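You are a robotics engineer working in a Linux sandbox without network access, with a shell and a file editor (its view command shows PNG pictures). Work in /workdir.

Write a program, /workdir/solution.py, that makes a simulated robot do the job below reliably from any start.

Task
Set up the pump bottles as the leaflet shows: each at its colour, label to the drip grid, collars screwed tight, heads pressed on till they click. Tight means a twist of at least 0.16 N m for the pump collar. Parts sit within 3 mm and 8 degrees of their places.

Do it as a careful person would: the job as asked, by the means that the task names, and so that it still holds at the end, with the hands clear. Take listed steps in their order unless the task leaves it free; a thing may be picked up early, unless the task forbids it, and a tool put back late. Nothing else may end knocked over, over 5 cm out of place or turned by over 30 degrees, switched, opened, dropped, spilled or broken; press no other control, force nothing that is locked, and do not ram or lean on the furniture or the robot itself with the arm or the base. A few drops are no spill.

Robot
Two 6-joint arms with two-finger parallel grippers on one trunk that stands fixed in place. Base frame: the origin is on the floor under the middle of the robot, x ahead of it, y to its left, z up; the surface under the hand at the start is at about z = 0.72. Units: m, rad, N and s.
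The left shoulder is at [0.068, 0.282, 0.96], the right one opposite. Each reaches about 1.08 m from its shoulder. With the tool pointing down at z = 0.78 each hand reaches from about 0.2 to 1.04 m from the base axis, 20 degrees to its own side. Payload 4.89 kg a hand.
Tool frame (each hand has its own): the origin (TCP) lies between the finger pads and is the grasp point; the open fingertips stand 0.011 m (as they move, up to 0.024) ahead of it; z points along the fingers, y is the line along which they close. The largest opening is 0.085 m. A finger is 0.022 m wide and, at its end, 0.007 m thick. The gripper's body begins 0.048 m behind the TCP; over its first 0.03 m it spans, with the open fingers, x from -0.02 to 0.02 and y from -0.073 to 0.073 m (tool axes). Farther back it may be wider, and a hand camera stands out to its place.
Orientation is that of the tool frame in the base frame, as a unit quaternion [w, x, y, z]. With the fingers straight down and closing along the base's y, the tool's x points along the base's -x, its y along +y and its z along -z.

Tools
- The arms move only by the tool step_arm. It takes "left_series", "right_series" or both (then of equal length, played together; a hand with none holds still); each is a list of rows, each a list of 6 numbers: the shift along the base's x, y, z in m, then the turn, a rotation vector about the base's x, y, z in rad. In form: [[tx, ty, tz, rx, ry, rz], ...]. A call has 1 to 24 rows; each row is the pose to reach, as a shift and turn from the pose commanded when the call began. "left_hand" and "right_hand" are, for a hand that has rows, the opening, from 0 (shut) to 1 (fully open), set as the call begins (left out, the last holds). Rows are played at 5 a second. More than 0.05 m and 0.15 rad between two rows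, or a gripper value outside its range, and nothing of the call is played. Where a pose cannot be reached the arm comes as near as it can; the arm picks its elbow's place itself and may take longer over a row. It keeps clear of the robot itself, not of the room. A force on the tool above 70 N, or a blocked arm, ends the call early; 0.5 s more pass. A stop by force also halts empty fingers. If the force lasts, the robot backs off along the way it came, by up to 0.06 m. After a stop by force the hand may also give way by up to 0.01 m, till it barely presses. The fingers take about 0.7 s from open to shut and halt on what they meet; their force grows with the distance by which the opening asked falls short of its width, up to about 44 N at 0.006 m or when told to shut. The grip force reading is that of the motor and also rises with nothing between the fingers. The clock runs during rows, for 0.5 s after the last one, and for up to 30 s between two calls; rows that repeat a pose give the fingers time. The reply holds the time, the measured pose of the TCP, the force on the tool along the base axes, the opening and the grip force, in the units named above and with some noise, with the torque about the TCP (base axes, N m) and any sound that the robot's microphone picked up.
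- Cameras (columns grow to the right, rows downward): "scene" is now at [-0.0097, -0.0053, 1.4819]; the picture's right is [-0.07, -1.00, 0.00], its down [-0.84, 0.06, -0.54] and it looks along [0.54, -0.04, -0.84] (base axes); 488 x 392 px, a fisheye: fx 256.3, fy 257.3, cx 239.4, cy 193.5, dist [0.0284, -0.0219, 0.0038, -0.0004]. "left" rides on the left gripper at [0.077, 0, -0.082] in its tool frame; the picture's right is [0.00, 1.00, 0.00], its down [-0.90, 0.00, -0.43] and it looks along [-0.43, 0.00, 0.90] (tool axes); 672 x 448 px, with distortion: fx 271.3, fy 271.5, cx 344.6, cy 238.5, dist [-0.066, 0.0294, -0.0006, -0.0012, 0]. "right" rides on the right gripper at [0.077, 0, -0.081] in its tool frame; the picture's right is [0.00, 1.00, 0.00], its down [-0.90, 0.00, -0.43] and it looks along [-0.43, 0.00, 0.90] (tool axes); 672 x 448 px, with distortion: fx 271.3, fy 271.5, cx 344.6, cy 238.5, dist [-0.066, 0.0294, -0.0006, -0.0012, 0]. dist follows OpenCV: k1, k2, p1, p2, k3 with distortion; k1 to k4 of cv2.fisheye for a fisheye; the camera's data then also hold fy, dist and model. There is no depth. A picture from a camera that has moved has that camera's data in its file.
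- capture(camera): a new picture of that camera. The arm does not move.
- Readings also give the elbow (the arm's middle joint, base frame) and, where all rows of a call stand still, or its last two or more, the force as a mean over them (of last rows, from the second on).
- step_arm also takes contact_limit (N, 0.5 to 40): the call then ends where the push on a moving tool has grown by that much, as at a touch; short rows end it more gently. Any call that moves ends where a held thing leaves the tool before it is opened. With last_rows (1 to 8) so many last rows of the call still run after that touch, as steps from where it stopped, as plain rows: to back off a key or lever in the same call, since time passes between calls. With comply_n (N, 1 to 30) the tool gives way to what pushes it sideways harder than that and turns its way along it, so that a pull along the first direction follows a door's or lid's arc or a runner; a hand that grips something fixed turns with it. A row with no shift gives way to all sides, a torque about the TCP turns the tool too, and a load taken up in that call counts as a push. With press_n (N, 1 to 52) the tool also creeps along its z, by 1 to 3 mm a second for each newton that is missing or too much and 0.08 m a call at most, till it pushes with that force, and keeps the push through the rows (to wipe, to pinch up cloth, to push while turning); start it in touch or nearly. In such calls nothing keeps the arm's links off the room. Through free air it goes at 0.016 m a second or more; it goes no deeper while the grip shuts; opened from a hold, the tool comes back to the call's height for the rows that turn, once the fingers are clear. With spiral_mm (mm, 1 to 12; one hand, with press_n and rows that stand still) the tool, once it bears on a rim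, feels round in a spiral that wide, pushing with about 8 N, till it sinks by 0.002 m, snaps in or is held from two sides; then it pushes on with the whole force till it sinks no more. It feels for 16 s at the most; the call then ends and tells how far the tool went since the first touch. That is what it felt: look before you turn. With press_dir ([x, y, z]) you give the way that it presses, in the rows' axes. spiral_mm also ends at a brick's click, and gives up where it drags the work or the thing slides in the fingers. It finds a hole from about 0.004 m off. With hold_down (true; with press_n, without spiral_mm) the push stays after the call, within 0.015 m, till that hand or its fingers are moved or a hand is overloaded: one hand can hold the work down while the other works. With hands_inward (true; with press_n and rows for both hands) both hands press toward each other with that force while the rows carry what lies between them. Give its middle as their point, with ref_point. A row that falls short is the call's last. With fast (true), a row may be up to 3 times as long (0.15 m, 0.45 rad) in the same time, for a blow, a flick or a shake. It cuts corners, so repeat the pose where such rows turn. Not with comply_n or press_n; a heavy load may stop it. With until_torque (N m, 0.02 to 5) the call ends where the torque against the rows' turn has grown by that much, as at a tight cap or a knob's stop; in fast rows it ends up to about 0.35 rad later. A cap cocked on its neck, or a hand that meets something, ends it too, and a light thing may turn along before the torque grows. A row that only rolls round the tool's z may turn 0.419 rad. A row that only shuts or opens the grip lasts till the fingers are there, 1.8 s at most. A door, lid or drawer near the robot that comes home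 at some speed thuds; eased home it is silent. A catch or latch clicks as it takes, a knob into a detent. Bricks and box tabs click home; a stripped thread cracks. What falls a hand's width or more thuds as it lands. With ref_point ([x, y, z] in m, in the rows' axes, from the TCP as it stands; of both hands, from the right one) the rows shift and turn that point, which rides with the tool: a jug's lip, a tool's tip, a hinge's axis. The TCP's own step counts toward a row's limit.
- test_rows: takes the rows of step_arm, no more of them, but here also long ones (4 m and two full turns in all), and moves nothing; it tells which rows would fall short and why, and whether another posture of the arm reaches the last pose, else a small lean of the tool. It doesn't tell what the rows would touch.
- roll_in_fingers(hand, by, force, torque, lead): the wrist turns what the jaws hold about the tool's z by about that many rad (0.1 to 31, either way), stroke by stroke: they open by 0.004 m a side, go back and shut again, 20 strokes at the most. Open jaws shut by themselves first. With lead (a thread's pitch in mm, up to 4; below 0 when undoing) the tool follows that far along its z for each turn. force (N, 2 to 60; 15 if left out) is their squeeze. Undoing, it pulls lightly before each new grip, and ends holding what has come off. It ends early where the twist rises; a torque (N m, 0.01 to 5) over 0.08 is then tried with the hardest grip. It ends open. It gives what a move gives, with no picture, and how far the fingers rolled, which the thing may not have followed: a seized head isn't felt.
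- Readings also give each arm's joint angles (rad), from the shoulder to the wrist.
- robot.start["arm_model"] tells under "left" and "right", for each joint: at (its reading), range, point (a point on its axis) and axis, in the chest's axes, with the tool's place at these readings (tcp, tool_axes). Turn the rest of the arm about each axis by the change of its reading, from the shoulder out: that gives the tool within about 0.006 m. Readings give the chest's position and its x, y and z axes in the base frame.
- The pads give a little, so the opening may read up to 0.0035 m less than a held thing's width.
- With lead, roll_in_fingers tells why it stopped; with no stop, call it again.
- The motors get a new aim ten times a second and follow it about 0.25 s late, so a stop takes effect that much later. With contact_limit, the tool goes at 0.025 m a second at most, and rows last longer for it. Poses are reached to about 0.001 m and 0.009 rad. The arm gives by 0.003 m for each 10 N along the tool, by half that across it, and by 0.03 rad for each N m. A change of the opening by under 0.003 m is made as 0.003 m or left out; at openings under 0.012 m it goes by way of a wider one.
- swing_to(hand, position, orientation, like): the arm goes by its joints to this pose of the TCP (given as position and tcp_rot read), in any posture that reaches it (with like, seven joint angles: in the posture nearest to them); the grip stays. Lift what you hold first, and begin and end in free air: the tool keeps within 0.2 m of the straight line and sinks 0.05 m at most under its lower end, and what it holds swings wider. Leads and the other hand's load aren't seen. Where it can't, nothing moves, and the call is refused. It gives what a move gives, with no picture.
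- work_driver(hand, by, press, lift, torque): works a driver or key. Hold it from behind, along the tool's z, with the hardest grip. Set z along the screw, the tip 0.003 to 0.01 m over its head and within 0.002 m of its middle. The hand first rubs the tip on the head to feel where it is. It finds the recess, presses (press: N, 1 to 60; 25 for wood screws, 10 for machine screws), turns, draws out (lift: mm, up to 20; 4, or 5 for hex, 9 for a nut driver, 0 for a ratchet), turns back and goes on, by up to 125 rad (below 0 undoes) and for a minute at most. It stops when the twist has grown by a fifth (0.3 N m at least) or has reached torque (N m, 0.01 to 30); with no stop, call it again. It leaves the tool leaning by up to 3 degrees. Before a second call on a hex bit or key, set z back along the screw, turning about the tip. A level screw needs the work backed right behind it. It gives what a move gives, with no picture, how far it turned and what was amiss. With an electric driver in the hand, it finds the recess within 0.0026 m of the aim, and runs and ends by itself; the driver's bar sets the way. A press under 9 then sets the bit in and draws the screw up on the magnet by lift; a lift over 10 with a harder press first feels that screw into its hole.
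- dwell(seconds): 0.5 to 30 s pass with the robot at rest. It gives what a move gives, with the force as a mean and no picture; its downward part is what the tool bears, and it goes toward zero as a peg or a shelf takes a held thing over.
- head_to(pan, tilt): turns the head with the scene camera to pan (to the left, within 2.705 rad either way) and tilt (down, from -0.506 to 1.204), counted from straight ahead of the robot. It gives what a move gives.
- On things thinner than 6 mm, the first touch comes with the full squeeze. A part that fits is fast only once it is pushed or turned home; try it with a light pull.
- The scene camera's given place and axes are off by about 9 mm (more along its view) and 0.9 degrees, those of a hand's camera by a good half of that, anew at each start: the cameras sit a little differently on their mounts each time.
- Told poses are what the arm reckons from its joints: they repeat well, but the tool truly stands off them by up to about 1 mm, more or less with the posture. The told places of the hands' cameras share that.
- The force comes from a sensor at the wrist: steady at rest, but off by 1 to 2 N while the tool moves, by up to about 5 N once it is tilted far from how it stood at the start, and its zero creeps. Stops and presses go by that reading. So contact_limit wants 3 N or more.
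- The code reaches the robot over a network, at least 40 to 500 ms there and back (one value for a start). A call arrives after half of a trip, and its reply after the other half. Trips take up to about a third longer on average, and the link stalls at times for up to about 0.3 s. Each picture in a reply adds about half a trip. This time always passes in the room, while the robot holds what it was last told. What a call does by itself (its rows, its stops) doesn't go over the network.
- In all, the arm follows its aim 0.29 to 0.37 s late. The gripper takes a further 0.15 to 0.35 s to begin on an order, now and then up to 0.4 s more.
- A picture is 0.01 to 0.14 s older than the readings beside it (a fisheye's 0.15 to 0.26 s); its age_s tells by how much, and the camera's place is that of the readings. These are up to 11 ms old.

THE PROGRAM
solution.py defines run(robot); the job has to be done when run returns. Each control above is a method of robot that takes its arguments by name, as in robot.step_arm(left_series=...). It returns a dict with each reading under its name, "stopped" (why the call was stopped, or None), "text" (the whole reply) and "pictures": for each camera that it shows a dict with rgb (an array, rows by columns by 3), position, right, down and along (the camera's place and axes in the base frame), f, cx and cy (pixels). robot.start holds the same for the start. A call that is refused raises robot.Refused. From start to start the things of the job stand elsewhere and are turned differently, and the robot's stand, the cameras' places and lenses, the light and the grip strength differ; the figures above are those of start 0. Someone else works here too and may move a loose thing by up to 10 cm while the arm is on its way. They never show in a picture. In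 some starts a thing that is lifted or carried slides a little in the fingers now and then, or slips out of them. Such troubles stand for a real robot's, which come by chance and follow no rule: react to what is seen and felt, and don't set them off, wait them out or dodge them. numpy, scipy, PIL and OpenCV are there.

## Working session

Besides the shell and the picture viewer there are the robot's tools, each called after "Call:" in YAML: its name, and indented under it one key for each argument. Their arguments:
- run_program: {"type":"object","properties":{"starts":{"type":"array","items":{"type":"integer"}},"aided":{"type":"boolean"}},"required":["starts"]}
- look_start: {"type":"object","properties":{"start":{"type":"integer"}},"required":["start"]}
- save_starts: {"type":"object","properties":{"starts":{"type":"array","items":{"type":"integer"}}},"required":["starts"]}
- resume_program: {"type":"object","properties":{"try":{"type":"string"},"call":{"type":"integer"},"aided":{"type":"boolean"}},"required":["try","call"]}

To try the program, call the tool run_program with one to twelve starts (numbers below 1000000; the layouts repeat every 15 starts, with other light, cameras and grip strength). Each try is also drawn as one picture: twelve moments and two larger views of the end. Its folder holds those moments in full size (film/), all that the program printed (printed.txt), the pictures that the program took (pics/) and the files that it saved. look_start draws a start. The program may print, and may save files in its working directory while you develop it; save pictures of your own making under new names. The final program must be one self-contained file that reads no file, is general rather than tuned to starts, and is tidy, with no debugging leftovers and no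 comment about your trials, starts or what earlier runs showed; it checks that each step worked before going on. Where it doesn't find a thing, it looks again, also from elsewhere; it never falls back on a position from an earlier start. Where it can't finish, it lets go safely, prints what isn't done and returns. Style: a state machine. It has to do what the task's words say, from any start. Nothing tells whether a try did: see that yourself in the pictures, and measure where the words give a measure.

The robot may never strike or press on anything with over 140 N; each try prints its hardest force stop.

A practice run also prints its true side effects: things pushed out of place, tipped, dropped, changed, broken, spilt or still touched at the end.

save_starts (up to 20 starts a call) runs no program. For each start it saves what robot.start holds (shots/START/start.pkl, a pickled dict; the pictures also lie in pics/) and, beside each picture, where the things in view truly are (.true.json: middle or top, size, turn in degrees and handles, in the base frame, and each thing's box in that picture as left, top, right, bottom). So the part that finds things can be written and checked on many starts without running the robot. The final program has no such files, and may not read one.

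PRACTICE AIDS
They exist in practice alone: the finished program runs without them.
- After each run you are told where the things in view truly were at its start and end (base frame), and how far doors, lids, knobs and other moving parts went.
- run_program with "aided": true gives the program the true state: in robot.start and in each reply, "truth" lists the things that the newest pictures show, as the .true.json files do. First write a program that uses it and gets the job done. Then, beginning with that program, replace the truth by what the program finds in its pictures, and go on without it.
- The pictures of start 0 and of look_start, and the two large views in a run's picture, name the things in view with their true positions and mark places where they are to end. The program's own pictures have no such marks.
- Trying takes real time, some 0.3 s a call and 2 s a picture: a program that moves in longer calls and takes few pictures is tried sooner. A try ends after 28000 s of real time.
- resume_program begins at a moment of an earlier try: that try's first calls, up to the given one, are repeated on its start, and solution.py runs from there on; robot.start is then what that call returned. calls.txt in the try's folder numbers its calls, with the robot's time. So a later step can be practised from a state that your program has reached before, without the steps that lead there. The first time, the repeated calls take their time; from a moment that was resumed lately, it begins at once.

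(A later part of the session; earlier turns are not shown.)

View /workdir/dev/m3.png

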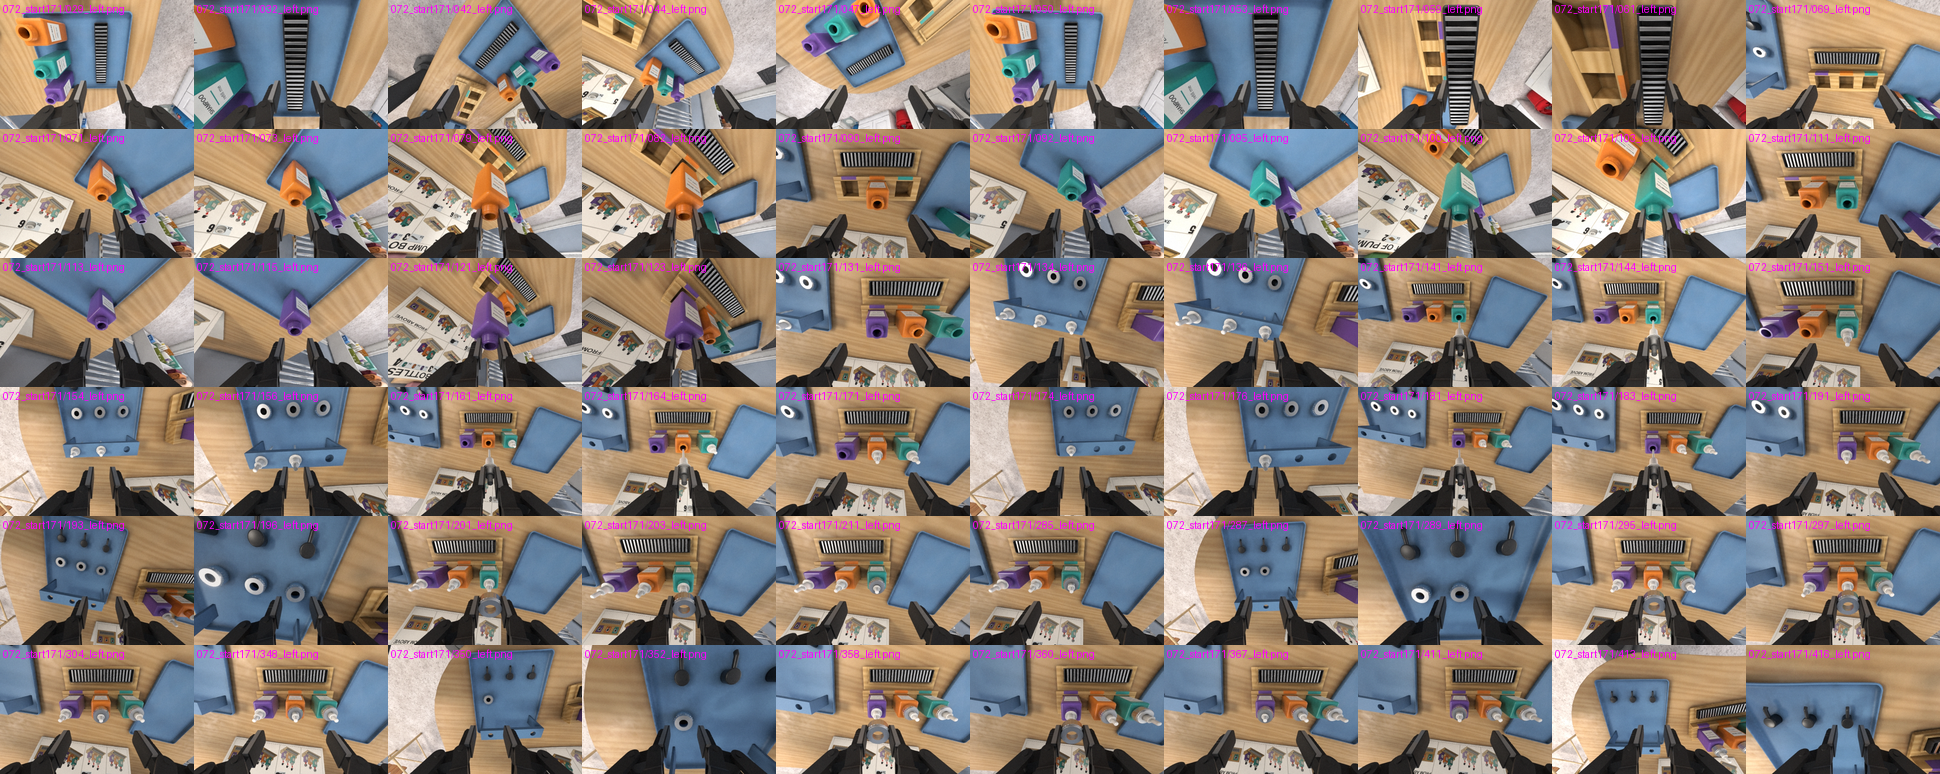

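View /workdir/dev/m4.png

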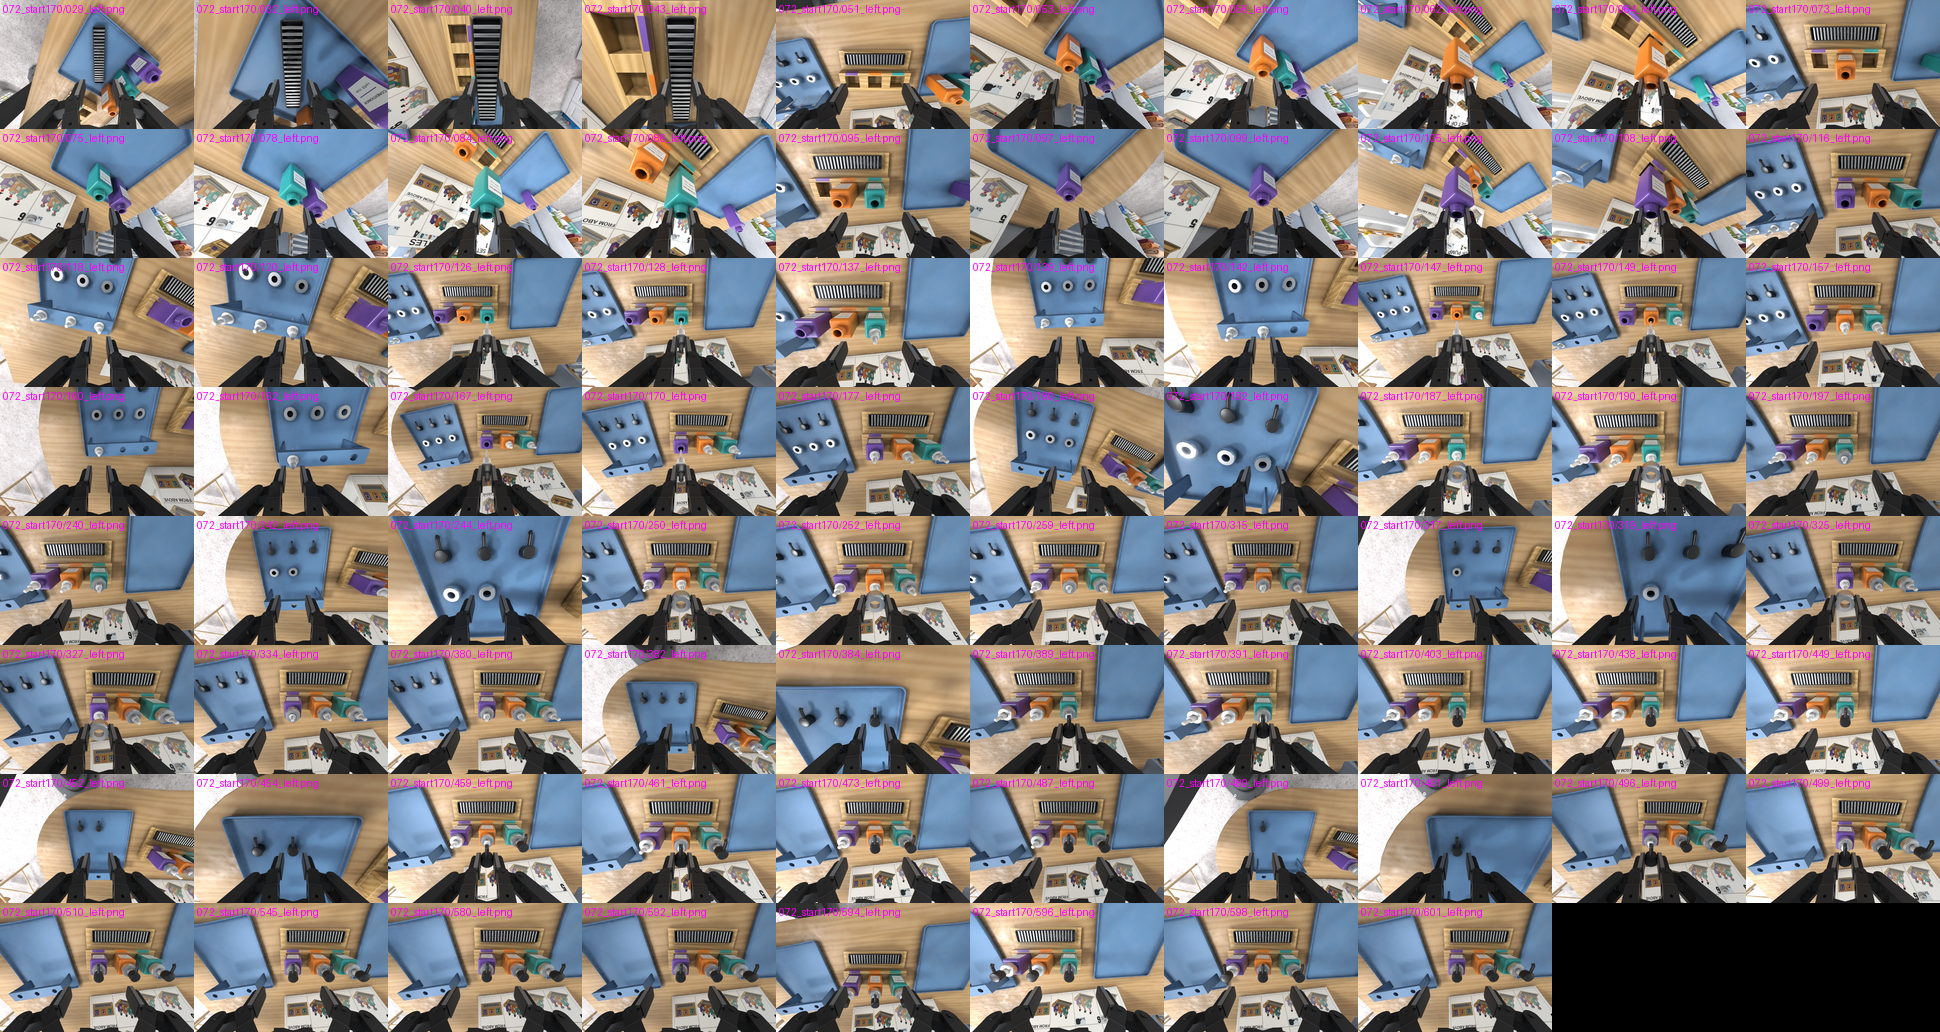

